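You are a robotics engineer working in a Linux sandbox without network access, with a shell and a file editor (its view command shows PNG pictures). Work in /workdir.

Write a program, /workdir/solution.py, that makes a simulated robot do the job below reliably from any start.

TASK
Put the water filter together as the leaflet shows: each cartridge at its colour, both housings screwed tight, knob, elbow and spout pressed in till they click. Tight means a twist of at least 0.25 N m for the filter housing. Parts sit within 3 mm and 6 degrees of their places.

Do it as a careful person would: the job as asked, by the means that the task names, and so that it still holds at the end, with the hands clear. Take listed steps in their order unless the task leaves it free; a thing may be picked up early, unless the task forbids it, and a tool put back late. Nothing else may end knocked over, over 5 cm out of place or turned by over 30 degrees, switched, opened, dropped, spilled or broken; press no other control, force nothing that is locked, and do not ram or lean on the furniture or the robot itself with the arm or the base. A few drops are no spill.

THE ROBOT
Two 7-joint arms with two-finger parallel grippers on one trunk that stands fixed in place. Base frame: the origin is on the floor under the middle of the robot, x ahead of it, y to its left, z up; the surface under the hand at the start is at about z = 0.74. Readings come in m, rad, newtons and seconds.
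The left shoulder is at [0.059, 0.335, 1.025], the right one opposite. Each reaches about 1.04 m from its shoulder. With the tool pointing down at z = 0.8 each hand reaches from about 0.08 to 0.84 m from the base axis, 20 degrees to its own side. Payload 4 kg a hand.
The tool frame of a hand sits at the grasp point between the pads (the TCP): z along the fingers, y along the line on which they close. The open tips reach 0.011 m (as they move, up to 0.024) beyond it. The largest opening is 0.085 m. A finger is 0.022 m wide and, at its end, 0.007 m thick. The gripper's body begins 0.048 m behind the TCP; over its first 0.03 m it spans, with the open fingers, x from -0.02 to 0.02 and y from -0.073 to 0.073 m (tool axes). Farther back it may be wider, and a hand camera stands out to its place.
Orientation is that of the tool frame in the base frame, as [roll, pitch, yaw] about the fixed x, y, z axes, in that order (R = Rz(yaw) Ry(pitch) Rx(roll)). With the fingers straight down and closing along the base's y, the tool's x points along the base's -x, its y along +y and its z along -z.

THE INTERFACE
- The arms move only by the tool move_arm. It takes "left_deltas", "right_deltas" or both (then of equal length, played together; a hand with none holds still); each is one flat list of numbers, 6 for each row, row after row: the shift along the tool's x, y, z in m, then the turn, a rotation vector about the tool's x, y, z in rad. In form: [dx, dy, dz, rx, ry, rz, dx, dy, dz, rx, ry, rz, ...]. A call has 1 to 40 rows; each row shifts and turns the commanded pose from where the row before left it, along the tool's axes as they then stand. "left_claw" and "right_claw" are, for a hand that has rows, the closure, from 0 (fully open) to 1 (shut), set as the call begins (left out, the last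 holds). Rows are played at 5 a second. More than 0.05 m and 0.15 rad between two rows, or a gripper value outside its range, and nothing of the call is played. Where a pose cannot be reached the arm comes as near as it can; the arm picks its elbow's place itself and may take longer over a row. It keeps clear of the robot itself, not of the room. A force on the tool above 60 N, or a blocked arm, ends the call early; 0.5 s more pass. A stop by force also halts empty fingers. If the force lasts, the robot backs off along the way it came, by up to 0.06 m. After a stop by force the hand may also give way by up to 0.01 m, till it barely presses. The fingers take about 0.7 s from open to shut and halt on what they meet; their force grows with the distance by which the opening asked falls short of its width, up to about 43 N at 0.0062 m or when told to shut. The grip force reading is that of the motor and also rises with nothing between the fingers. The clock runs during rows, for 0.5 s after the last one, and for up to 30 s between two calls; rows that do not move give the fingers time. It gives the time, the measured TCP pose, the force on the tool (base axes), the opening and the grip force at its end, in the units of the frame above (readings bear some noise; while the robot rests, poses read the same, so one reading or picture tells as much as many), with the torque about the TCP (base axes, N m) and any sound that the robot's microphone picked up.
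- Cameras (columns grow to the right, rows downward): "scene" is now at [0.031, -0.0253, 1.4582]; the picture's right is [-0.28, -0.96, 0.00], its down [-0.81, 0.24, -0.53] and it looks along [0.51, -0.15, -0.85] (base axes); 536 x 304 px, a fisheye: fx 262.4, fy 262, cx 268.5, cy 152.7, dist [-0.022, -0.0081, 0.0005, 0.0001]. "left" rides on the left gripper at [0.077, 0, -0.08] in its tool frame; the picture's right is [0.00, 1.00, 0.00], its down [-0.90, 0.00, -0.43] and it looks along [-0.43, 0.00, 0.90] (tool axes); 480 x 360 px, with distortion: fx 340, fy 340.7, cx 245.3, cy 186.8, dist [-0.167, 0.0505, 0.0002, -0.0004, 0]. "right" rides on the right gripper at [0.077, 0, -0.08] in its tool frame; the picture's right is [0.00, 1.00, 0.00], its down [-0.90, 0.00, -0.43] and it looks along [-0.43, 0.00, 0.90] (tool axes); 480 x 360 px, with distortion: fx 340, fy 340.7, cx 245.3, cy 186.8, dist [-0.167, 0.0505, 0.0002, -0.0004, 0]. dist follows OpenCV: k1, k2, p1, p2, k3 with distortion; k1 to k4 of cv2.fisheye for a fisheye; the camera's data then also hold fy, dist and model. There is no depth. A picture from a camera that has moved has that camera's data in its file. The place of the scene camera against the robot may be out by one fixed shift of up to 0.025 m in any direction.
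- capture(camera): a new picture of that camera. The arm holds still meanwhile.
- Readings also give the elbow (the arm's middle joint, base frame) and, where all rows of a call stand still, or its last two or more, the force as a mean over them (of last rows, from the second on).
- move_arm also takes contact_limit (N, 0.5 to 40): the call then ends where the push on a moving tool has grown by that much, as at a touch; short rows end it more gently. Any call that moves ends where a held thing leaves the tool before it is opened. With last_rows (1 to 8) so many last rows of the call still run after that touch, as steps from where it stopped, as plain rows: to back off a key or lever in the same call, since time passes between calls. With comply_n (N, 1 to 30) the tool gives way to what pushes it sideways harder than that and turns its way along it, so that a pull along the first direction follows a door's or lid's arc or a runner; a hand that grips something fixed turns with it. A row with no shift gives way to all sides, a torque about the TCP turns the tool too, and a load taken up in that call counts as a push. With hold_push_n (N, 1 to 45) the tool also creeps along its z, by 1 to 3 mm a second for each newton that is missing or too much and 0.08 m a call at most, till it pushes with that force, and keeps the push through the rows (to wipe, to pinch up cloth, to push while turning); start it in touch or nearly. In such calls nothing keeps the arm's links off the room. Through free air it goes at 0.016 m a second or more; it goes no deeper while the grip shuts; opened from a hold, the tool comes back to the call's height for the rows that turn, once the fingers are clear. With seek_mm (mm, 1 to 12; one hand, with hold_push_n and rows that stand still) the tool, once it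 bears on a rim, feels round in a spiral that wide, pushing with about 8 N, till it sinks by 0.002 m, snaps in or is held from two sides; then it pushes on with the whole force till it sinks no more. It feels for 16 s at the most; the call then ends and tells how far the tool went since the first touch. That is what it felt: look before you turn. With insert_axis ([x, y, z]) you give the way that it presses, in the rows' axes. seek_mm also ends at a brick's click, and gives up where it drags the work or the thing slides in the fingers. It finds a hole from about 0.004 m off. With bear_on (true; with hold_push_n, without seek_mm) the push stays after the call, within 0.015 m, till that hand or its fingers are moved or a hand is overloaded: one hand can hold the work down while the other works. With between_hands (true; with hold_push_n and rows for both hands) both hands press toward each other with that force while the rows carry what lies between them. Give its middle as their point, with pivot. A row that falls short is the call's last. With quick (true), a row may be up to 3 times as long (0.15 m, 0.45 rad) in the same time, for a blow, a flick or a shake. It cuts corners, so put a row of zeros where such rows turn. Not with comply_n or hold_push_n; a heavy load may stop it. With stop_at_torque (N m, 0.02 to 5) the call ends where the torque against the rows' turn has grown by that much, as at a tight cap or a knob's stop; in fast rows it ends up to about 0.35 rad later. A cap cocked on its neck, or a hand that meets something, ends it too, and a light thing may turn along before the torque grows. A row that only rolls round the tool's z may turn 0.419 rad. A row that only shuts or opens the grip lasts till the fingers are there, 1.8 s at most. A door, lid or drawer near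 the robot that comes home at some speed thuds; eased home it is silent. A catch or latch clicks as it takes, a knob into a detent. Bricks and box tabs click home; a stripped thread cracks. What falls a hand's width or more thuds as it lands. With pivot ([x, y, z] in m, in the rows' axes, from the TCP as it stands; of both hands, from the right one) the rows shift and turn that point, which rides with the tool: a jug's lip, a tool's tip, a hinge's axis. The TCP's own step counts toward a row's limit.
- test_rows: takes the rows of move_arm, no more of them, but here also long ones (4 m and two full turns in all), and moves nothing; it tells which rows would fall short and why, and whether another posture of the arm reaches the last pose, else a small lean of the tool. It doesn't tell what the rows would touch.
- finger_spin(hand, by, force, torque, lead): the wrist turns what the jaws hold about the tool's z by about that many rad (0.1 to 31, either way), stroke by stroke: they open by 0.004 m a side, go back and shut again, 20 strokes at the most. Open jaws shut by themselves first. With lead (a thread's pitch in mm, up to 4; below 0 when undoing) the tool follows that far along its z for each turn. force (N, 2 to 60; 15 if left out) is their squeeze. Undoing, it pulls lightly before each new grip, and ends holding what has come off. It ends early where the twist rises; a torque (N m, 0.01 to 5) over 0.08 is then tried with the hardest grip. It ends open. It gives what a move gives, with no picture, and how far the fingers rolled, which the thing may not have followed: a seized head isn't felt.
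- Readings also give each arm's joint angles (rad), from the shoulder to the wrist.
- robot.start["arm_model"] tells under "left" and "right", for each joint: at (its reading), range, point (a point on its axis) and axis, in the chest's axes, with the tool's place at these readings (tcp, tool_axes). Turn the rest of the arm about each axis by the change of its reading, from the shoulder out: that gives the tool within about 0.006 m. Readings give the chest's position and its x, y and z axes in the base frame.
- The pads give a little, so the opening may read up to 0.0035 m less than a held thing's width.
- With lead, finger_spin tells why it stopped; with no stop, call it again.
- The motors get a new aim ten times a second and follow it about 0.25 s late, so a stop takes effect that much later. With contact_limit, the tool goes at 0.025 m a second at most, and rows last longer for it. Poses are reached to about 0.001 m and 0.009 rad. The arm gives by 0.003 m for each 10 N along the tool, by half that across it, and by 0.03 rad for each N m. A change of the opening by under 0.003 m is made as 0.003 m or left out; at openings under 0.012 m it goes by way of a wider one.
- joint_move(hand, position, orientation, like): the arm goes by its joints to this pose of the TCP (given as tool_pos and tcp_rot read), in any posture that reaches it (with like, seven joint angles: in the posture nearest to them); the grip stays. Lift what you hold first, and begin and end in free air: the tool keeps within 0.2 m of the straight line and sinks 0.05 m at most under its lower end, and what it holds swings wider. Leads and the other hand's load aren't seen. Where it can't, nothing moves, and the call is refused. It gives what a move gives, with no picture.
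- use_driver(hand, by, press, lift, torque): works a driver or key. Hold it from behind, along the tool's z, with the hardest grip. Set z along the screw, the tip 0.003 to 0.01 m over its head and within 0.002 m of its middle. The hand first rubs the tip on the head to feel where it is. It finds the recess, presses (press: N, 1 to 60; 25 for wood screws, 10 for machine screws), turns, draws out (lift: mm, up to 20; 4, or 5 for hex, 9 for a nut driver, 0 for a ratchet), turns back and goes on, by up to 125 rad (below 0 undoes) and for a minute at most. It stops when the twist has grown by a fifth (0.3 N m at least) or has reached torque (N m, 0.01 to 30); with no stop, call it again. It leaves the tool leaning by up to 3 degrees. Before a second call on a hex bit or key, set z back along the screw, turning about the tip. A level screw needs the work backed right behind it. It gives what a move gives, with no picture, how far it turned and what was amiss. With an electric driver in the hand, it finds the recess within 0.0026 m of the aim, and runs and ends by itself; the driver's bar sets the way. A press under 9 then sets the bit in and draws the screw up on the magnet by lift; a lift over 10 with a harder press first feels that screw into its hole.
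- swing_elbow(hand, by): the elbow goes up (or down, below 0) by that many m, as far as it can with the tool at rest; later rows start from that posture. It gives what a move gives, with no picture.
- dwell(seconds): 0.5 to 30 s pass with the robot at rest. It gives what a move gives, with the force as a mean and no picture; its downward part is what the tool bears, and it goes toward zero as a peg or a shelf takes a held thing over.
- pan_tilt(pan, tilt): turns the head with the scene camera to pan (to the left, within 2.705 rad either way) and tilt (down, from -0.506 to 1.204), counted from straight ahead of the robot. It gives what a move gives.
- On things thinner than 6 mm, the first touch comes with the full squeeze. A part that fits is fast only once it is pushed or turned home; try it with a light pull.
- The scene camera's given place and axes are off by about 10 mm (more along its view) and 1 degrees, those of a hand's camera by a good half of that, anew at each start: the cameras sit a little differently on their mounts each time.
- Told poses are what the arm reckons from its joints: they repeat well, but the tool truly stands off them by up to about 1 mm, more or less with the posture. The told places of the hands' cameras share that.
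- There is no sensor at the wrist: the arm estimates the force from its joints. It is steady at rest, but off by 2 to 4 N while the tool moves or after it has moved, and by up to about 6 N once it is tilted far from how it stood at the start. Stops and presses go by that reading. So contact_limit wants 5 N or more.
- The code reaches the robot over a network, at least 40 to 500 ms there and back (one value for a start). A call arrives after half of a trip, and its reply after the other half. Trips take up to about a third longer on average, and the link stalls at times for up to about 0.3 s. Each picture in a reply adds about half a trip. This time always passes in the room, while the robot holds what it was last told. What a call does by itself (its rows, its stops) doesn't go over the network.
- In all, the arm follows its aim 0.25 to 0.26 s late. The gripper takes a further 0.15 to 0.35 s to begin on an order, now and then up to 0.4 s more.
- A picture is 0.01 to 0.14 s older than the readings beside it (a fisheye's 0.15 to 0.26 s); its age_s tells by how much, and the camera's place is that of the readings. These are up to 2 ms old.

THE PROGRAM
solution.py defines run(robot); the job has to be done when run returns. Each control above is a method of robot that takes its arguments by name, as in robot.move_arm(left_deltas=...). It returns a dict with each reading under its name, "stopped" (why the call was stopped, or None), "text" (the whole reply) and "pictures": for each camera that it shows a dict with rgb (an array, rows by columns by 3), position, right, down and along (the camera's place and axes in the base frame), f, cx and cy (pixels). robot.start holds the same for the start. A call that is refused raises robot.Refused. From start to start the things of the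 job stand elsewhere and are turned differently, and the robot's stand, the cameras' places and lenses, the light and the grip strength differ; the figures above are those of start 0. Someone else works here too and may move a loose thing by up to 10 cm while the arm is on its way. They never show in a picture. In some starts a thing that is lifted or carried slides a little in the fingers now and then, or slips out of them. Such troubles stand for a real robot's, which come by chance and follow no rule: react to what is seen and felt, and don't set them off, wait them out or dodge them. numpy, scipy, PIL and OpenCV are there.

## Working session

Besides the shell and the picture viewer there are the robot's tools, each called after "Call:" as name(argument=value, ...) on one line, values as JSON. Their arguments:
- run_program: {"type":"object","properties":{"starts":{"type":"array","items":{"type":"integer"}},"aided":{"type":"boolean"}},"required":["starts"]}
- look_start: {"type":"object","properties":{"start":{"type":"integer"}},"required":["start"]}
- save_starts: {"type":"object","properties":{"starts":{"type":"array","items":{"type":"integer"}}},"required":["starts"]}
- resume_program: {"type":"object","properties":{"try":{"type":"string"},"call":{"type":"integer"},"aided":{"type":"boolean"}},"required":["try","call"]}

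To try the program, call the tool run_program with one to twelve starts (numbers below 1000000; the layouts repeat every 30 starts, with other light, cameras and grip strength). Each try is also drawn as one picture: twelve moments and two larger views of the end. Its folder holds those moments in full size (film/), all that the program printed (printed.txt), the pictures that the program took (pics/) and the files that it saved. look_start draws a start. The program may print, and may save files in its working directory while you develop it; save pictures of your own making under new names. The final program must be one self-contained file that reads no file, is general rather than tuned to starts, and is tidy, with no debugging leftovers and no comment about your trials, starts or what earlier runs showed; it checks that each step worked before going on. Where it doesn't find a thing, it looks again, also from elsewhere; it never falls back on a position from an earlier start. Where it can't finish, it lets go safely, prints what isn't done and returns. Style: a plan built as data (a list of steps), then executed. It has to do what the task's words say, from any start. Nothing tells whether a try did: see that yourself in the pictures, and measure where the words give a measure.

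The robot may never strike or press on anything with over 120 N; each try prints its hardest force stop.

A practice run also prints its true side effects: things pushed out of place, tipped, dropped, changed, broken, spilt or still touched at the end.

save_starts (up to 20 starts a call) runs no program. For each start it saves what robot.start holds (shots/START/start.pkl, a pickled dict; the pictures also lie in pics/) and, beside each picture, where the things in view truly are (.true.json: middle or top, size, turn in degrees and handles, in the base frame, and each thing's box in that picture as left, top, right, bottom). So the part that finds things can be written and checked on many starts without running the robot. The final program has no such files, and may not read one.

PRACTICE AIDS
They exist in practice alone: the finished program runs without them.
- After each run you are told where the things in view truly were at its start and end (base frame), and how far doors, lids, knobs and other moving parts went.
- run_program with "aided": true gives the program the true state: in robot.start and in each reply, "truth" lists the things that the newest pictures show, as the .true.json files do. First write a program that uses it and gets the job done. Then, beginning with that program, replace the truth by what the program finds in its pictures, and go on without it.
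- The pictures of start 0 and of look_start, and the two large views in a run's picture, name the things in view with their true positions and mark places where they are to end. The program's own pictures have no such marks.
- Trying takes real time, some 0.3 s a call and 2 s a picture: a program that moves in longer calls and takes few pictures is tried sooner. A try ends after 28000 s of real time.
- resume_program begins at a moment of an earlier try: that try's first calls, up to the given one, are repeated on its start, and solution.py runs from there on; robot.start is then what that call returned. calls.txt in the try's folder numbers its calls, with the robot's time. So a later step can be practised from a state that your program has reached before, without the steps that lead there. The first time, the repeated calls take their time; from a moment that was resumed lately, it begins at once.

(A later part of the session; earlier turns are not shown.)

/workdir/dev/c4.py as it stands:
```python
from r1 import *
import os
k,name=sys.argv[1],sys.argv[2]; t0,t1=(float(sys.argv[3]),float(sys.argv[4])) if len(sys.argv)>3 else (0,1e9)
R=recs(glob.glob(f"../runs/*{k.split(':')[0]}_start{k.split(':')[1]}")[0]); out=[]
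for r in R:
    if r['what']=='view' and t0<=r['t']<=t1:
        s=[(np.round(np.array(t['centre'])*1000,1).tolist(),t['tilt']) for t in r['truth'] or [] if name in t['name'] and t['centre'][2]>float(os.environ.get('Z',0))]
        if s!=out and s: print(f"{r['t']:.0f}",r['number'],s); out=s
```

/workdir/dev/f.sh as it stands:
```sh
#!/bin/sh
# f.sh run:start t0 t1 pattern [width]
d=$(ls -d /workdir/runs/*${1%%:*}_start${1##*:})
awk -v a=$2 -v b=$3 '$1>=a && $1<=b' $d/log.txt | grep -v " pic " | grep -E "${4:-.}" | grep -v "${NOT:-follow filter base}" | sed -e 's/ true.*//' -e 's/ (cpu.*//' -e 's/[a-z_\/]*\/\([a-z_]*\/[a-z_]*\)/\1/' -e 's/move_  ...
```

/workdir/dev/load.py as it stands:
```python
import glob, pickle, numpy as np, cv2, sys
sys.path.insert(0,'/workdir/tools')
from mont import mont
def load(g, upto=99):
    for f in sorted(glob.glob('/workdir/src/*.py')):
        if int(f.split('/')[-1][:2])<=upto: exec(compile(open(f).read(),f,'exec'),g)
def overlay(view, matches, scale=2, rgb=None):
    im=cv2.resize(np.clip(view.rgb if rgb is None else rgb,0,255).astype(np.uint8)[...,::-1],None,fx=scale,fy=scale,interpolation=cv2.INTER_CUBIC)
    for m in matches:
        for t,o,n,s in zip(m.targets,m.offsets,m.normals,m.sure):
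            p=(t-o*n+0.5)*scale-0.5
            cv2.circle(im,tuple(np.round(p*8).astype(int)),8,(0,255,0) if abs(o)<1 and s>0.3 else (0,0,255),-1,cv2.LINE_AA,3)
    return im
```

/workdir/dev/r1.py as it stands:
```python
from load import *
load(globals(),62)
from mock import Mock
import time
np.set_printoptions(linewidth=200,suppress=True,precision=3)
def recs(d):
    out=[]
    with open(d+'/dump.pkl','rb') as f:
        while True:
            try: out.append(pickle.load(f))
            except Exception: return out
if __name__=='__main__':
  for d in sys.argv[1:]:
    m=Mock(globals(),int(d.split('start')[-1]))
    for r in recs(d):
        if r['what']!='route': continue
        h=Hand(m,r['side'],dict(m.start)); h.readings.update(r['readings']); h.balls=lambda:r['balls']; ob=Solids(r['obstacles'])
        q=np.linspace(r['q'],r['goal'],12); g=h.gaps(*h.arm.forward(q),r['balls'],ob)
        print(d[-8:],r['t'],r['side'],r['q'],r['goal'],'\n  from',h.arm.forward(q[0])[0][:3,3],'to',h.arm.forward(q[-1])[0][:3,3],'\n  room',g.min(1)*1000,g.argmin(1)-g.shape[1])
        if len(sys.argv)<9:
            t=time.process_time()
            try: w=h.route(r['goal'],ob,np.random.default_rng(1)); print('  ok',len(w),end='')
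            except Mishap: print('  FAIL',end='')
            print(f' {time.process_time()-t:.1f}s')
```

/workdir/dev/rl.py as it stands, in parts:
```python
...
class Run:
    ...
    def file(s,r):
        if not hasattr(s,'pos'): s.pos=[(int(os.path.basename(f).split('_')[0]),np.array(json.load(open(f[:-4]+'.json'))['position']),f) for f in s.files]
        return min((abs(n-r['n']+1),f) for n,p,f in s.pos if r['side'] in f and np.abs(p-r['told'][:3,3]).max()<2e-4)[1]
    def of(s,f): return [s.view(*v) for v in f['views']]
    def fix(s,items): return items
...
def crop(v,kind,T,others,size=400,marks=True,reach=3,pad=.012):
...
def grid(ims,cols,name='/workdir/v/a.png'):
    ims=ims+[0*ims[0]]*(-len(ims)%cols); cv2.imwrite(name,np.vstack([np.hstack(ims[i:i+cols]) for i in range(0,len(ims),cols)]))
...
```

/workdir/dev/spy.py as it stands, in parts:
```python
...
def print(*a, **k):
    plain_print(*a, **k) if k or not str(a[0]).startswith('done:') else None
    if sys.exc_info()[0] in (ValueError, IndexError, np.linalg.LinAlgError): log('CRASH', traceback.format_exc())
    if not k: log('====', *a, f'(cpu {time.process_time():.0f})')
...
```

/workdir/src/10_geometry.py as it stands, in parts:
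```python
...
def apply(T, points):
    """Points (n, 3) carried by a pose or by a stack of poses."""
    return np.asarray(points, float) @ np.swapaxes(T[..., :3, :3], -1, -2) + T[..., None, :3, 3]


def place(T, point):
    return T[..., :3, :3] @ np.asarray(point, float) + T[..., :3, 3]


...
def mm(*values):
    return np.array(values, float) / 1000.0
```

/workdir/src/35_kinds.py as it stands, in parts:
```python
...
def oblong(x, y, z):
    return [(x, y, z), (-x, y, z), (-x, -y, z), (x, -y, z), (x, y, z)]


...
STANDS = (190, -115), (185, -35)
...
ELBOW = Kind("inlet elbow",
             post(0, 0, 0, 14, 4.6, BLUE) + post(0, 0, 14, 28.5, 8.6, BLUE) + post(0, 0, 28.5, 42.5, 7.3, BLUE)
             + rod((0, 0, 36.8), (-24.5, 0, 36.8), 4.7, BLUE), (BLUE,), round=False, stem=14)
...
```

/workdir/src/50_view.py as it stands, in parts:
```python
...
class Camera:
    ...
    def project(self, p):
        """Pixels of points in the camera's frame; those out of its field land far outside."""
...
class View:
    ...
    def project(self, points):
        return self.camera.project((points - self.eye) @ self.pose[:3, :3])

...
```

View /workdir/v/a.png

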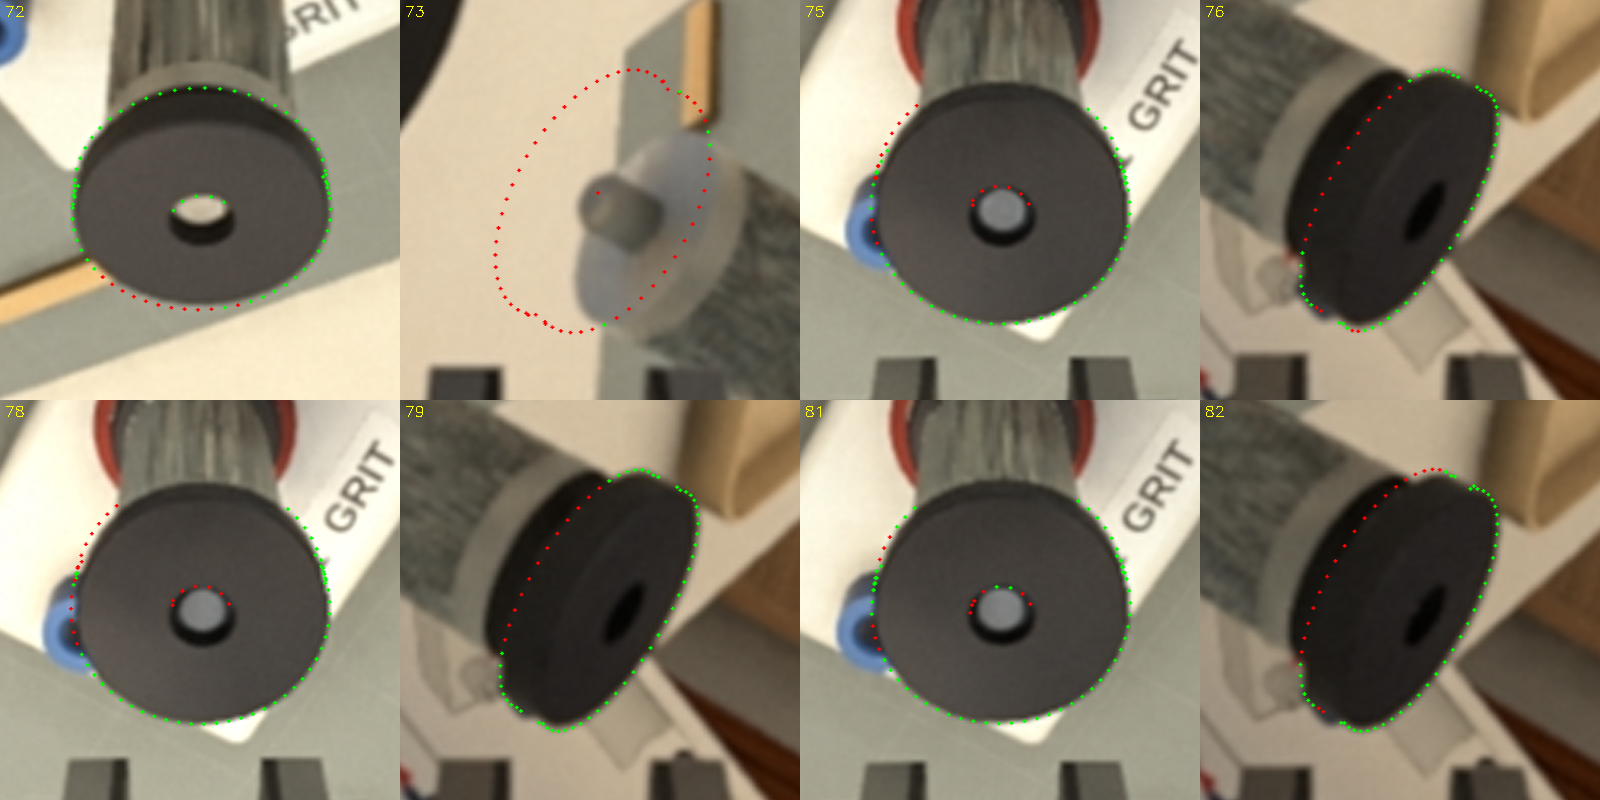

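```bash
cd /workdir/dev; export OMP_NUM_THREADS=1 OPENBLAS_NUM_THREADS=1; ./f.sh 019:205 380 445 "centring|feel" 170; ls ../runs/019_start205/pics | grep png | sed -n '58,70p' | tr '\n' ' '; python3 - <<'E'
from rl import *
R=Run('019:205')
for n in range(56,68): print(n,R.views[n]['n'],R.views[n]['side'],os.path.basename(R.file(R.views[n])))
E
python3 rl.py 019:205 centring 61 centring 64 centring 67 centring 70
```

```text
 381.4 centring ring mg [56, 57] share 0.81 n 96 moved -1.2 -2.0 1.9 1.4deg ERR 0.6 0.3 1.3 tilt 1.5/0
 385.7 # 163 feel R 8 c8 | p -46.5 11.9 176.3 | F -0.3 1.2 0.7 | w 41.2 g51 
 385.7 centring ring mg [58, 59] share 0.70 n 82 moved 0.5 0.9 -0.5 0.8deg ERR 1.1 1.0 0.4 tilt 0.7/1
 388.7 # 166 feel R 1 c8 | p -46.9 12.0 177.7 | F 0.3 1.3 0.0 | w 41.2 g50 
 390.4 # 167 feel R 4 c8 | p -46.5 12.9 165.1 | F 0.5 1.5 1.8 | w 41.2 g50 STOP 4
 392.8 centring ring inspect [60, 61] share 0.83 n 119 moved 0.2 -0.2 0.6 0.3deg ERR 0.2 1.2 1.7 tilt 0.6/1
 392.8 centring ring inspect [60, 61] share 0.83 n 120 moved -0.2 0.2 2.5 1.8deg ERR 0.2 1.2 1.7 tilt 0.7/1
 404.9 # 176 feel R 13 c12 | p -44.8 11.9 171.4 | F -0.5 1.7 4.5 | w 14.7 g0 
 410.0 centring ring inspect [63, 64] share 0.80 n 118 moved 0.1 0.2 -0.2 0.6deg ERR 0.9 0.9 2.8 tilt 1.1/0
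 410.0 centring ring inspect [63, 64] share 0.80 n 120 moved -0.1 0.4 2.3 0.9deg ERR 0.9 0.9 2.8 tilt 1.1/0
 420.6 # 185 feel R 13 c12 | p -45.0 12.0 172.1 | F -1.8 1.7 7.9 | w 15.2 g1 
 426.6 centring ring inspect [66, 67] share 0.81 n 120 moved -0.0 0.2 -0.0 1.7deg ERR 0.8 1.0 2.6 tilt 1.4/0
 426.6 centring ring inspect [66, 67] share 0.82 n 120 moved -0.1 0.6 2.3 1.8deg ERR 0.8 1.0 2.5 tilt 1.5/0
 437.4 # 195 feel R 13 c12 | p -45.0 11.7 171.9 | F -0.2 0.2 8.6 | w 14.7 g0 
 443.1 centring ring inspect [69, 70] share 0.81 n 119 moved 0.1 -0.2 0.1 0.5deg ERR 0.8 1.0 2.7 tilt 1.0/0
 443.1 centring ring inspect [69, 70] share 0.82 n 121 moved -0.1 0.4 2.4 0.7deg ERR 0.8 1.0 2.7 tilt 0.8/0
 443.1 ==== centring ring on the pleated cartridge: the centring ring is not home
 443.1 centring ring inspect [71, 72] share 0.82 n 120 moved -0.0 0.1 -0.2 0.5deg ERR 0.9 1.2 2.6 tilt 1.3/0
 443.1 centring ring inspect [71, 72] share 0.82 n 120 moved -0.1 0.5 2.2 1.2deg ERR 0.9 1.2 2.6 tilt 1.3/0
184_right.png 191_right.png 192_left.png 195_right.png 196_left.png 201_right.png 202_left.png 206_right.png 209_right.png 212_left.png 216_right.png 220_right.png 222_left.png 56 161 right 191_right.png
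57 162 left 192_left.png
58 164 right 195_right.png
59 165 left 196_left.png
60 170 right 201_right.png
61 171 left 196_left.png
62 175 right 206_right.png
63 178 right 209_right.png
64 180 left 212_left.png
65 184 right 216_right.png
66 188 right 220_right.png
67 190 left 222_left.png
```

View /workdir/v/a.png

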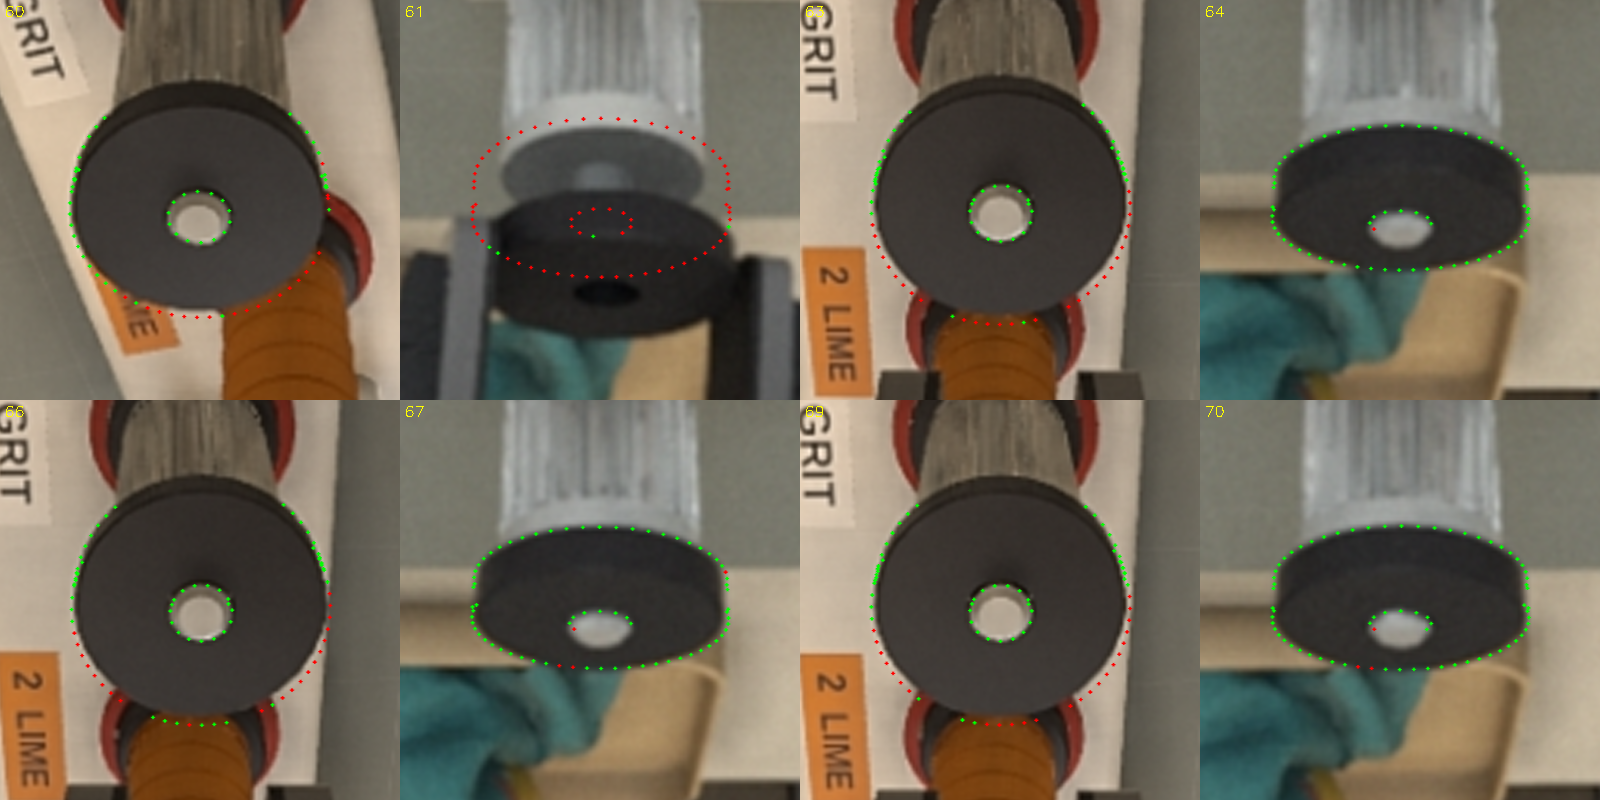

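```bash
cd /workdir/dev; export OMP_NUM_THREADS=1 OPENBLAS_NUM_THREADS=1; python3 - <<'E'
s=open('rl.py').read()
a=s.index("        if not hasattr(s,'pos')"); b=s.index("    def of(s,f)")
s=s[:a]+"""        if not hasattr(s,'order'): s.order=sorted(s.files,key=lambda f:int(os.path.basename(f).split('_')[0]))
        f=s.order[r['number']-1]; assert r['side'] in f and np.abs(np.array(json.load(open(f[:-4]+'.json'))['position'])-r['told'][:3,3]).max()<2e-4
        return f
"""+s[b:]
open('rl.py','w').write(s)
E
./f.sh 019:180 310 500 "centring|feel|seek|====" 150; Z=0.8 python3 c4.py 019:180 pleated 290 500;  Z=0.8 python3 c4.py 019:180 centring 290 500
```

```text
 312.1 # 131 feel L 14 c8 | p -250.0 -184.0 58.1 | F 1.6 -1.0 0.3 | w 65.6 g0 
 312.1 centring ring locate [49, 50] share 0.88 n 85 moved -0.3 -0.1 0.2 0.1deg ERR -0.5 -0.1 -1.2 tilt 0.1/0
 314.7 # 133 feel L 8 c8 | p -248.8 -190.1 22.7 | F 0.6 -1.1 -0.8 | w 65.6 g0 
 326.6 centring ring mg [51, 52] share 0.80 n 73 moved -0.8 1.5 2.5 3.2deg ERR -0.4 0.8 1.9 tilt 1.9/0
 331.3 # 140 feel L 8 c8 | p -46.5 11.3 176.2 | F 1.1 -0.7 0.7 | w 40.8 g45 
 331.3 centring ring mg [53, 54] share 0.66 n 69 moved 0.1 -0.8 -0.6 1.3deg ERR -0.9 0.3 1.1 tilt 1.5/2
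 334.7 # 143 feel L 1 c8 | p -47.1 10.8 175.0 | F 0.7 -0.6 -1.8 | w 40.8 g45 
 336.4 # 144 feel L 4 c8 | p -46.9 12.3 167.8 | F 0.7 -1.6 0.6 | w 40.8 g45 STOP 4
 339.0 centring ring inspect [55, 56] share 0.74 n 100 moved -0.2 1.2 -1.2 2.6deg ERR -0.1 -0.5 -0.0 tilt 2.8/2
 339.0 centring ring inspect [55, 56] share 0.74 n 99 moved 0.5 0.9 3.9 2.8deg ERR -0.1 -0.5 -0.1 tilt 2.9/2
 351.1 # 153 feel L 14 c12 | p -48.1 11.2 175.6 | F -0.7 -1.0 7.0 | w 14.8 g0 
 357.0 centring ring inspect [58, 59] share 0.72 n 101 moved -0.4 -0.4 0.4 11.9deg ERR -0.7 0.4 0.4 tilt 9.3/10
 357.0 centring ring inspect [58, 59] share 0.71 n 105 moved 0.7 -0.8 3.1 4.9deg ERR -0.2 -0.9 -0.7 tilt 5.0/10
 357.0 ==== centring ring on the pleated cartridge: the centring ring is not home
 357.0 centring ring inspect [60, 61] share 0.79 n 109 moved 0.2 0.9 -0.3 8.2deg ERR -0.4 0.6 0.5 tilt 8.8/10
 357.0 centring ring inspect [60, 61] share 0.79 n 109 moved 0.4 1.4 4.0 14.6deg ERR -0.4 0.6 0.5 tilt 8.8/10
 368.3 centring ring locate [62] share 0.61 n 33 moved -0.1 -0.4 -0.6 0.3deg ERR -0.5 0.2 -0.1 tilt 8.9/10
 372.2 # 165 feel L 14 c8 | p -62.8 7.5 199.9 | F -0.1 -0.5 0.2 | w 66.0 g0 
 372.2 centring ring locate [62, 63] share 0.62 n 80 moved -0.5 0.9 1.5 1.7deg ERR -1.0 1.1 1.4 tilt 7.4/10
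 375.3 # 167 feel L 7 c8 | p -52.3 10.4 168.2 | F 1.7 -1.3 -1.0 | w 66.0 g0 
 378.2 # 169 feel L 4 c12 | p -52.7 10.1 183.1 | F 1.5 -0.9 -2.9 | w 40.8 g44 
 383.9 centring ring mg [64, 65] share 0.73 n 73 moved 1.0 -1.6 -0.5 2.1deg ERR 0.4 -0.5 -0.4 tilt 2.1/3
 388.7 # 175 feel L 8 c8 | p -48.5 11.4 186.9 | F 1.1 -0.9 -0.4 | w 40.8 g45 STOP 8
 388.7 centring ring mg [66, 67] share 0.65 n 77 moved -0.5 0.1 -0.4 0.7deg ERR 0.4 -1.2 -0.2 tilt 1.0/1
 392.2 # 178 feel L 2 c8 | p -48.6 11.7 188.3 | F 0.2 -1.1 -0.2 | w 40.8 g45 STOP 2
 392.2 centring ring mg [68, 69] share 0.69 n 79 moved -0.4 0.7 1.2 1.2deg ERR 0.5 0.4 0.8 tilt 0.7/1
 396.4 # 181 feel L 2 c8 | p -48.5 11.2 187.1 | F 0.0 -1.3 -0.9 | w 40.8 g45 STOP 2
 396.4 centring ring mg [70, 71] share 0.68 n 75 moved -0.1 0.1 0.2 0.2deg ERR 0.1 0.5 1.0 tilt 0.8/1
 400.9 # 184 feel L 2 c8 | p -48.9 12.0 186.6 | F 0.6 -1.8 -0.4 | w 40.8 g45 STOP 2
 402.1 # 185 feel L 6 c8 | p -49.2 11.6 186.4 | F 0.1 -1.8 0.5 | w 40.8 g45 STOP 3
 419.4 # 186 lower/seek L 6 hold_push_n=9 seek_mm=3.50 | p -48.0 11.6 182.9 | F 1.2 -1.4 6.5 | w 40.8 g45 
 420.7 # 187 feel L 5 c8 | p -47.7 10.8 182.8 | F -0.4 -1.9 -0.3 | w 40.8 g45 STOP 3
 420.7 ==== centring ring on the pleated cartridge: the centring ring did not go in
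 442.8 # 194 feel L 19 c8 | p -46.2 -125.1 118.9 | F 0.9 -1.3 -0.2 | w 40.8 g44 STOP 4
 445.9 centring ring set_down [72] share 0.82 n 59 moved 5.9 -0.1 -3.7 8.0deg ERR 2.0 -0.2 -2.3 tilt 0.9/0
 454.0 centring ring locate [73] share 0.92 n 66 moved 0.9 0.9 -1.1 0.1deg ERR 0.3 0.8 -1.7 tilt 0.1/0
 457.8 # 202 feel L 14 c8 | p -166.2 45.7 68.7 | F 0.7 -0.3 -0.2 | w 65.6 g0 
 457.8 centring ring locate [73, 74] share 0.93 n 151 moved 0.1 0.0 0.6 0.1deg ERR 0.4 0.8 -1.2 tilt 0.3/0
 460.4 # 204 feel L 8 c8 | p -170.6 52.4 34.0 | F -0.1 -1.3 -1.0 | w 65.6 g0 
 474.6 centring ring mg [75, 76] share 0.95 n 110 moved -0.0 -0.0 0.3 1.8deg ERR 0.9 0.5 -1.2 tilt 0.1/1
 479.1 # 212 feel L 8 c8 | p -44.1 8.6 177.8 | F 0.5 -0.7 -0.2 | w 41.6 g44 
 482.3 centring ring mg [77, 79] share 0.97 n 112 moved -0.6 0.0 0.5 0.9deg ERR 0.5 0.6 -0.6 tilt 1.0/0
 485.8 # 217 feel L 1 c8 | p -42.9 9.1 178.4 | F 0.7 0.5 -1.9 | w 41.6 g44 
 487.2 # 218 feel L 4 c8 | p -44.9 10.1 160.3 | F 1.6 -1.2 -0.4 | w 41.6 g44 
 489.7 centring ring inspect [80, 81] share 0.21 n 24 moved 2.3 1.7 -0.3 28.4deg ERR 3.0 2.3 77.9 tilt 28.2/0
 489.7 centring ring inspect [80, 81] share 0.20 n 26 moved 3.1 0.3 -0.6 6.1deg ERR 3.5 -0.2 81.0 tilt 6.1/0
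 489.7 centring ring inspect [80, 81] share 0.21 n 23 moved 2.2 1.6 -0.1 28.7deg ERR 2.9 2.2 78.1 tilt 28.5/0
 489.7 ==== centring ring on the pleated cartridge: the centring ring is not at its seat
292 47 [([673.0, 55.0, 844.0], 0)]
384 64 [([673.0, 58.0, 891.0], 7)]
389 66 [([671.0, 61.0, 864.0], 8)]
327 51 [([673.0, 57.0, 934.0], 0)]
331 53 [([674.0, 54.0, 897.0], 2)]
339 55 [([674.0, 55.0, 888.0], 2)]
353 58 [([674.0, 55.0, 887.0], 10)]
384 64 [([674.0, 53.0, 934.0], 3)]
389 66 [([673.0, 56.0, 906.0], 1)]
392 69 [([673.0, 55.0, 906.0], 1)]
446 72 [([546.0, 56.0, 838.0], 0)]
475 75 [([673.0, 55.0, 936.0], 1), ([546.0, 56.0, 838.0], 0)]
479 77 [([672.0, 54.0, 898.0], 0), ([546.0, 56.0, 838.0], 0)]
490 80 [([673.0, 55.0, 802.0], 0), ([546.0, 56.0, 838.0], 0)]
```

```bash
cd /workdir/dev; export OMP_NUM_THREADS=1 OPENBLAS_NUM_THREADS=1; cat > c5.py <<'E'
from r1 import *
import os
# every insertion of a centring ring: truth just before lowering and just after letting go
for d in sorted(glob.glob('../runs/01[6-9]_start*')+glob.glob('../runs/02*_start*')):
    if len(sys.argv)>1 and sys.argv[1] not in d: continue
    try: R=recs(d)
    except Exception: continue
    V={r['number']:r for r in R if r['what']=='view'}; F=[r for r in R if r['what']=='follow' and r['kind']=='centring ring']
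    for a,b in zip(F,F[1:]):
        if 'line_up' in a['where'] and 'inspect' in b['where']:
            out=[]
            for f in a,b:
                tr=[t for v in f['views'] for t in V[v[0]]['truth'] or []]
                c=[t for t in tr if 'centring' in t['name']]; k=[t for t in tr if 'cartridge' in t['name']]
                if not c or not k: continue
                c=min(c,key=lambda t:np.linalg.norm(np.array(t['centre'])-f['out'][:3,3])); k=min(k,key=lambda t:np.linalg.norm(np.array(t['centre'])-f['out'][:3,3]))
                out.append(f"d {np.round((np.array(c['centre'])-k['centre'])*1000-[0,0,40]).astype(int)} tilt {c['tilt']}/{k['tilt']}")
            print(d[8:],f"{a['t']:.0f}",k['name'][:5],*out)
E
python3 c5.py; python3 - <<'E'
import json,glob
j=json.load(open('/workdir/shots/3/pics/000_scene.true.json')) 
print([t for t in (j if isinstance(j,list) else j.get('things',j)) if 'ring' in t['name']][:3])
E
```

```text
017_start45 263 pleat d [ 1  0 13] tilt 2/0 d [0 0 0] tilt 1/0
017_start45 341 resin d [ 0  0 13] tilt 0/0 d [0 1 0] tilt 1/0
017_start60 254 pleat d [ 0 -1 13] tilt 2/0 d [0 0 1] tilt 2/0
017_start60 316 resin d [ 0  0 11] tilt 0/0 d [1 0 0] tilt 2/0
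017_start68 321 pleat d [-2 -1 14] tilt 0/0 d [-1  0  0] tilt 0/0
017_start68 400 resin d [ 0  0 14] tilt 1/0 d [0 0 3] tilt 1/0
017_start68 472 resin d [-1  5  1] tilt 3/7 d [0 0 1] tilt 2/0
018_start125 458 pleat d [ 0 -1  1] tilt 1/1 d [0 0 2] tilt 1/0
018_start125 522 pleat d [ 1 -1  2] tilt 2/2 d [0 0 0] tilt 1/0
018_start125 593 resin d [ 1  0 13] tilt 1/0 d [0 1 1] tilt 1/0
018_start126 398 pleat d [ 1  0 13] tilt 2/0 d [1 0 1] tilt 3/0
018_start126 467 resin d [ 0  2 12] tilt 0/0 d [0 1 2] tilt 1/0
018_start126 544 resin d [1 2 1] tilt 1/3 d [1 0 0] tilt 0/0
018_start128 418 pleat d [-1  0 13] tilt 0/0 d [ 0 -1  2] tilt 1/0
018_start128 491 pleat d [0 0 1] tilt 1/1 d [ 0 -1  2] tilt 1/0
018_start128 535 pleat d [0 0 1] tilt 1/1 d [ 0 -1  1] tilt 2/0
018_start128 591 pleat d [0 0 1] tilt 1/0 d [ 0 -1  1] tilt 2/0
018_start128 649 pleat d [ 1 -1  0] tilt 2/2 d [ 0 -1  0] tilt 0/0
018_start128 776 resin d [0 1 3] tilt 1/1 d [0 1 4] tilt 2/0
018_start128 844 resin d [2 0 1] tilt 0/3 d [1 0 0] tilt 0/0
018_start129 371 pleat d [ 0  1 11] tilt 1/0 d [0 0 1] tilt 1/0
018_start129 432 resin d [ 0  0 13] tilt 0/0 d [0 0 0] tilt 0/0
018_start133 455 pleat d [ 0  0 13] tilt 1/0 d [ 0 -1  0] tilt 1/0
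018_start133 502 resin d [ 0  0 13] tilt 1/0 d [0 0 3] tilt 3/0
018_start133 559 resin d [3 0 1] tilt 1/4 d [0 0 1] tilt 2/0
018_start134 448 pleat d [ 0  0 13] tilt 2/0 d [1 0 0] tilt 1/0
018_start134 539 resin d [ 0 -1 13] tilt 1/0 d [ 0 -1  0] tilt 0/0
019_start180 331 pleat d [ 1 -1 13] tilt 2/0 d [1 0 4] tilt 2/0
019_start180 482 resin d [-1 89 14] tilt 0/0 d [  0  90 -82] tilt 0/0
019_start183 955 pleat d [-1  0 12] tilt 3/0 d [0 1 1] tilt 2/0
019_start183 1005 resin d [ 0  0 13] tilt 1/0 d [0 0 4] tilt 0/0
019_start184 364 pleat d [ 0  0 13] tilt 1/0 d [1 0 1] tilt 1/0
019_start184 525 pleat d [1 0 0] tilt 0/0 d [0 0 1] tilt 0/0
019_start184 710 pleat d [1 0 0] tilt 1/1 d [1 0 0] tilt 1/0
019_start184 754 resin d [ 0  1 13] tilt 2/0 d [0 0 0] tilt 0/0
019_start186 430 pleat d [ 1 -1 13] tilt 2/0 d [0 1 0] tilt 0/0
019_start186 494 resin d [ 1  0 13] tilt 2/0 d [0 0 0] tilt 0/0
019_start188 506 pleat d [-1  1 13] tilt 1/0 d [0 0 2] tilt 2/0
019_start188 701 resin d [ 0 -1 13] tilt 2/0 d [ 0 -1  6] tilt 3/0
019_start188 808 pleat d [ 1 12  3] tilt 2/16 d [0 0 1] tilt 5/0
019_start188 1112 pleat d [-15   5 -81] tilt 175/158 d [  27 -103  -76] tilt 74/0
019_start193 433 pleat d [ 0  0 13] tilt 1/0 d [0 0 7] tilt 1/0
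019_start193 593 pleat d [-1  0  5] tilt 1/1 d [0 0 5] tilt 1/0
019_start193 810 pleat d [-1  0  4] tilt 1/1 d [0 0 4] tilt 2/0
019_start193 1026 pleat d [0 0 2] tilt 1/1 d [0 0 3] tilt 1/0
019_start194 410 pleat d [-1  0 12] tilt 2/0 d [1 0 0] tilt 1/0
019_start194 515 resin d [ 0 -1 14] tilt 1/0 d [0 0 6] tilt 2/0
019_start194 593 resin d [6 1 4] tilt 2/8 d [0 0 2] tilt 5/0
019_start199 378 pleat d [-1  0 14] tilt 1/0 d [-1  1  7] tilt 1/0
019_start199 568 pleat d [1 0 0] tilt 1/0 d [0 0 0] tilt 1/0
019_start199 618 resin d [ 1  1 15] tilt 1/0 d [1 1 0] tilt 1/0
019_start205 386 pleat d [ 0 -1 13] tilt 1/0 d [ 0 -1  0] tilt 1/0
019_start205 489 pleat d [0 1 1] tilt 1/1 d [0 0 1] tilt 4/0
019_start205 706 pleat d [0 0 0] tilt 3/0 d [0 0 1] tilt 3/0
019_start205 921 pleat d [ 0 -1  0] tilt 1/1 d [0 0 1] tilt 2/0
019_start207 484 pleat d [ 0  1 13] tilt 2/0 d [0 0 1] tilt 2/0
019_start207 564 resin d [-1  0 12] tilt 0/0 d [ 1 -1  1] tilt 1/0
[{'name': 'sealing ring', 'centre': [0.749, -0.315, 0.761], 'size': [0.052, 0.051, 0.004], 'yaw': 90.0, 'tilt': 0, 'foot_top_z': [0.759, 0.763], 'box': [361, 228, 374, 238]}, {'name': 'centring ring', 'centre': [0.533, -0.264, 0.756], 'size': [0.042, 0.041, 0.008], 'yaw': -25.0, 'tilt': 0, 'foot_top_z': [0.752, 0.76], 'box': [355, 272, 370, 286]}, {'name': 'sealing ring', 'centre': [0.749, -0.23, 0.761], 'size': [0.052, 0.051, 0.004], 'yaw': 90.0, 'tilt': 0, 'foot_top_z': [0.759, 0.763], 'box': [340, 228, 353, 239]}]
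```

```bash
cd /workdir/dev; export OMP_NUM_THREADS=1 OPENBLAS_NUM_THREADS=1; ./f.sh 019:199 1284 1345 "elbow|feel|shut|====" 150; echo; ./f.sh 019:186 1034 1420 "elbow|feel|shut|====|let_go" 150 | grep -v "find " | head -70; python3 c4.py 019:186 elbow 1000 1500
```

```text
1284.6 ==== done: knob clicked onto the valve
1310.3 inlet elbow locate [136] share 0.78 n 58 moved 0.8 -0.3 -0.6 2.4deg ERR 0.4 0.9 1.0 tilt 97.4/91 yaw -1.6
1314.4 # 539 feel L 13 c8 | p 228.0 -66.0 77.2 | F -1.3 -0.6 1.4 | w 41.2 g0 
1314.4 inlet elbow locate [136, 137] share 0.86 n 143 moved -0.1 -0.1 -1.6 11.6deg ERR 0.3 0.8 -0.4 tilt 88.7/91 yaw 0.9
1317.5 # 541 feel L 8 c8 | p 221.2 -63.4 57.6 | F -2.3 -0.4 3.6 | w 41.2 g0 STOP 8
1317.5 ==== elbow clicked into the blue port: the left hand met something on its way to the inlet elbow
1338.3 find inlet elbow 3 rating 0.59 ERR 0.6 1.0 -0.3 tilt 90.8/91 yaw -0.4

1034.2 # 454 slide L 3 | p 121.4 -16.5 152.4 | F 0.5 -0.3 0.2 | w 35.1 g0 
1034.2 ==== done: knob clicked onto the valve
1063.5 inlet elbow locate [112] share 0.93 n 67 moved 0.6 -0.3 -0.3 7.0deg ERR -0.3 0.6 0.3 tilt 89.5/91 yaw -1.6
1067.3 # 461 feel L 14 c8 | p 158.4 -85.9 73.9 | F -0.4 -0.7 1.4 | w 67.2 g0 
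1067.3 inlet elbow locate [112, 113] share 0.85 n 138 moved -0.7 0.0 -1.0 4.9deg ERR -0.9 0.6 -0.7 tilt 90.8/91 yaw -1.1
1070.2 # 463 feel L 8 c8 | p 164.5 -86.8 39.6 | F 0.3 -0.8 5.6 | w 67.2 g0 
1072.2 # 464 close_in/shut L 1 left_claw=1 | p 163.0 -88.0 43.0 | F 0.7 -1.8 8.9 | w 32.1 g43 
1072.2 ==== elbow clicked into the blue port: the left hand closed to 32 mm, not to 42 mm
1207.3 inlet elbow locate [133] share 0.92 n 66 moved 0.2 -1.9 0.0 6.0deg ERR -0.8 0.4 -0.1 tilt 89.7/91 yaw -1.6
1211.1 # 517 feel L 14 c8 | p 159.6 -86.6 73.0 | F 1.5 0.0 1.1 | w 66.3 g0 
1211.1 inlet elbow locate [133, 134] share 0.89 n 143 moved -0.4 0.2 -0.9 4.6deg ERR -1.2 0.6 -0.9 tilt 90.3/91 yaw -0.4
1213.8 # 519 feel L 8 c8 | p 167.7 -87.1 39.7 | F 2.0 -0.3 5.5 | w 66.9 g0 
1215.3 # 520 close_in/shut L 1 left_claw=1 | p 165.7 -88.5 43.3 | F 2.5 -2.8 7.2 | w 32.4 g44 
1215.3 ==== elbow clicked into the blue port: the left hand closed to 32 mm, not to 42 mm
1341.1 inlet elbow locate [154] share 0.59 n 45 moved 1.2 -2.0 0.3 7.8deg ERR 6.3 0.9 10.6 tilt 92.3/91 yaw 7.5
1344.9 # 572 feel L 14 c8 | p 177.5 -86.7 75.4 | F 0.3 -0.2 1.4 | w 66.9 g0 
1344.9 inlet elbow locate [154, 155] share 0.66 n 111 moved -0.7 -1.2 -2.2 3.9deg ERR 5.6 -0.3 8.4 tilt 95.8/91 yaw 18.6
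1347.6 # 574 feel L 8 c8 | p 176.4 -87.5 37.7 | F 0.0 0.2 2.7 | w 66.9 g0 
1349.6 # 575 close_in/shut L 1 left_claw=1 | p 176.3 -87.6 38.2 | F -0.1 0.2 2.6 | w 42.3 g43 
1366.7 # 579 feel L 19 c8 | p -212.6 66.2 37.8 | F 0.3 0.6 4.1 | w 42.0 g44 
1368.0 # 580 let_go/jaws L 1 left_claw=0.38 | p -212.5 66.5 35.7 | F 1.1 0.6 1.9 | w 52.5 g0 
1369.2 # 581 slide L 3 | p -216.9 69.3 110.7 | F 0.1 -0.4 -0.7 | w 52.5 g0 
1369.2 inlet elbow set_down [156] share 0.71 n 58 moved -1.7 -0.8 -1.3 8.3deg ERR 4.6 -2.9 7.3 tilt 102.3/91 yaw 29.3
1378.3 inlet elbow locate [157] share 0.67 n 49 moved 0.6 0.6 0.2 5.1deg ERR 5.2 -2.3 7.6 tilt 99.7/91 yaw 29.3
1382.1 # 586 feel L 14 c8 | p -196.3 64.5 77.0 | F 0.8 0.9 2.1 | w 41.7 g0 
1382.1 inlet elbow locate [157, 158] share 0.65 n 110 moved 0.7 0.5 0.5 3.5deg ERR 5.9 -1.9 8.1 tilt 97.4/91 yaw 27.3
1384.9 # 588 feel L 8 c8 | p -201.8 65.2 42.4 | F 0.0 0.9 1.0 | w 41.7 g0 
1386.3 # 589 close_in/shut L 1 left_claw=1 | p -202.3 65.4 42.2 | F 0.1 0.6 1.0 | w 17.7 g44 
1406.1 inlet elbow mg [159, 160] share 0.48 n 78 moved 0.4 2.2 -0.1 2.9deg ERR 6.0 6.9 6.8 tilt 45.2/41 yaw -72.5
1406.1 inlet elbow mg [159, 160] share 0.48 n 77 moved -0.1 2.2 -0.3 4.9deg ERR 5.5 7.0 6.6 tilt 45.2/41 yaw -67.8
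1410.3 # 597 feel R 13 c8 | p -265.2 -44.6 237.9 | F 1.3 -1.4 1.0 | w 38.1 g0 
1410.3 inlet elbow mg [161, 162] share 0.45 n 77 moved -0.6 -0.5 -0.2 4.6deg ERR 5.4 6.4 6.6 tilt 44.7/41 yaw -67.2
1410.3 inlet elbow mg [161, 162] share 0.45 n 76 moved -0.7 -0.5 -0.2 5.4deg ERR 5.3 6.4 6.6 tilt 44.7/41 yaw -66.2
1413.2 # 600 feel R 6 c8 | p -247.7 -49.7 219.3 | F 1.0 -4.9 6.2 | w 38.4 g1 
1415.0 # 601 close_in/shut R 1 right_claw=1 | p -248.8 -49.7 219.4 | F -3.6 -6.7 5.1 | w 0.0 g34 
1415.0 ==== elbow clicked into the blue port: the right hand closed to 0 mm, not to 15 mm
1008 106 [([721.0, 258.0, 760.0], 91)]
1080 114 [([721.0, 260.0, 760.0], 91)]
1223 135 [([720.0, 263.0, 760.0], 91)]
1369 156 [([557.0, -119.0, 760.0], 91)]
1406 159 [([679.0, -133.0, 931.0], 41)]
1435 163 [([633.0, -121.0, 967.0], 53)]
1460 167 [([675.0, -94.0, 928.0], 57)]
1485 169 [([606.0, -155.0, 760.0], 91)]
```

```bash
cd /workdir/dev; export OMP_NUM_THREADS=1 OPENBLAS_NUM_THREADS=1; python3 - <<'E'
from rl import *
ims=[]
for run,ns in (('019:199',(136,137)),('019:186',(112,113,154,155,157,158))):
    R=Run(run)
    for n in ns:
        f=max([f for f in R.follows if 'elbow' in f['kind'] and f['views'][-1][0]==n],key=lambda f:f['share'])
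        ims.append(crop(R.of(f)[-1],ELBOW,f['out'],f['others'],pad=.03))
grid(ims,4)
E
```

```text
(no output)
```

View /workdir/v/a.png

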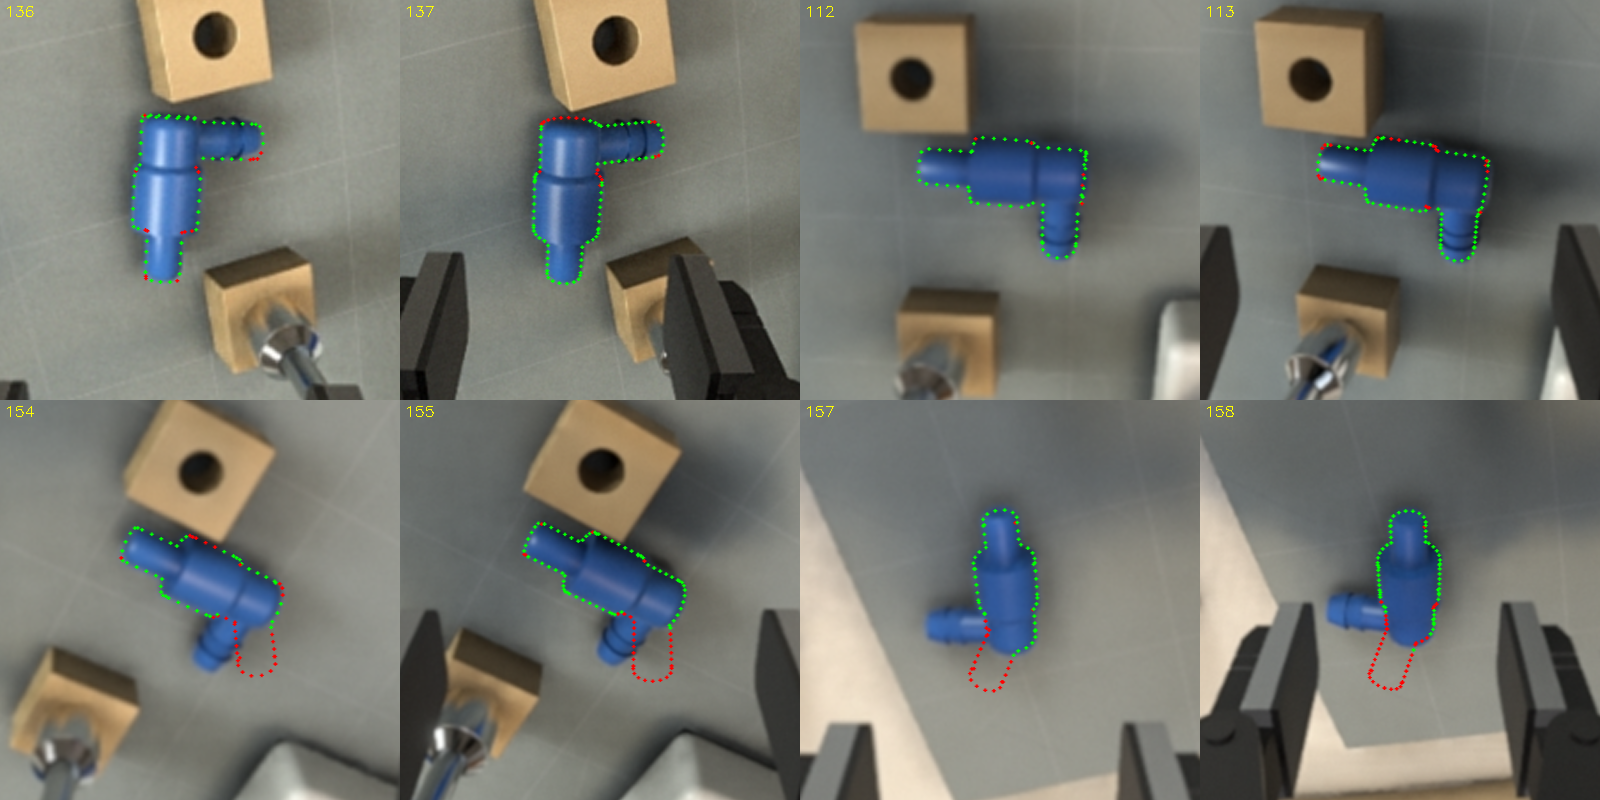

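```bash
cd /workdir/dev; export OMP_NUM_THREADS=1 OPENBLAS_NUM_THREADS=1; cat ../src/30_things.py; python3 - <<'E'
from rl import *
ims=[]
for run,ns in (('019:199',(136,137)),('019:186',(112,113,154,155))):
    R=Run(run); D=R.scene['D']
    for n in ns:
        f=max([f for f in R.follows if 'elbow' in f['kind'] and f['views'][-1][0]==n],key=lambda f:f['share'])
        v=R.of(f)[-1]; c=v.project(place(D,mm(187,-75,20))); k=1.6 if n in (137,113,155) else 2.2
        M=np.array([[k,0,250-k*c[0]],[0,k,250-k*c[1]]]); im=cv2.warpAffine(np.ascontiguousarray(v.raw[...,::-1]),M,(500,500),flags=cv2.INTER_CUBIC)
        for x,y in STANDS:
            for z in 12,28:
                p=(v.project(apply(D,mm(*oblong(13.3,13.3,z))+mm(x,y,0)))-c)*k+250
                cv2.polylines(im,[np.round(p*8).astype(np.int32)],True,(0,0,255),1,cv2.LINE_AA,3)
        ims.append(im)
grid(ims,3)
E
```

```text
# ---------------------------------------------------------------- the gripper

FULL_OPENING, HAND_CAMERA = 0.0852, (77, 0, -80)


def fingertip(width):
    """How far the tips reach beyond the TCP at this opening."""
    return np.sqrt(0.0575 ** 2 - (width / 2 - 0.0057) ** 2) - 0.0328


def pads(width):
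    inner, tip, out = 500 * width, 1000 * fingertip(width), []
    for side in (-1, 1):
        a, b = side * inner, side * (inner + 6.5)
        out += block((-11, a, tip - 37.4), (11, b, tip - 5.7), BLACK)
        out += block((-5.3, a, tip - 11.4), (5.3, b, tip), BLACK)
        out += [item for x in (-5.3, 5.3) for item in rod((x, a, tip - 5.7), (x, b, tip - 5.7), 5.7, BLACK)]
    return out


def hand_body(width):
    """All of the hand behind its pads: the fingers' links, the palm, the cameras and the wrist."""
    inner, tip = 500 * width, 1000 * fingertip(width)
    swing = 0.8 * (1 - width / FULL_OPENING)
    knuckle = 30.6 + 31.7 * np.cos(swing - 0.12), -83.5 + 31.7 * np.sin(swing - 0.12)
    out = []
    for side in (-1, 1):
        out += block((-7.5, side * (inner + 3), tip - 42), (7.5, side * (inner + 13), tip - 6), BLACK, 0)
        out += rod((0, side * (inner + 8), tip - 41), (0, side * (inner + 31), tip - 52), 9, BLACK, edges=0)
        out += rod((0, side * (inner + 24), tip - 44), (0, side * knuckle[0], knuckle[1] - 8), 9, BLACK, edges=0)
        for x in (-13, 13):
            out += rod((x, side * (inner + 7.5), tip - 38), (x, side * 13.2, -77.5), 7, BLACK, edges=0)
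    out += block((-20, -42, -105), (20, 42, -62), BLACK, 0) + post(0, 0, -190, -78, 42, BLACK, edges=0)
    out += post(0, 0, -355, -125, 48, BLACK, edges=0) + block((30, -48, -172), (82, 48, -140), BLACK, 0)
    out += block((-55, -20, -130), (-33, 20, -92), BLACK, 0) + rod((35, 0, -125), (78, 0, -102), 9, BLACK, edges=0)
    return out + block((-14, -21, -34), (14, 21, -3), BLACK, 0, pose(about(1, -0.445), mm(*HAND_CAMERA)))


def pad_balls(width):
    return mm(*((x, side * (500 * width + 3.3), 1000 * fingertip(width) - back, 3.3, 1000 * BLACK)
                for side, x, back in product((-1, 1), (-6.7, 0, 6.7), (3.3, 10, 17, 25, 33))))


def hand_balls(width):
    return np.r_[pad_balls(width), Solids(hand_body(width)).balls()]


def hand_solids(T, width):
    return Solids(pads(width) + hand_body(width)).at(T)
```

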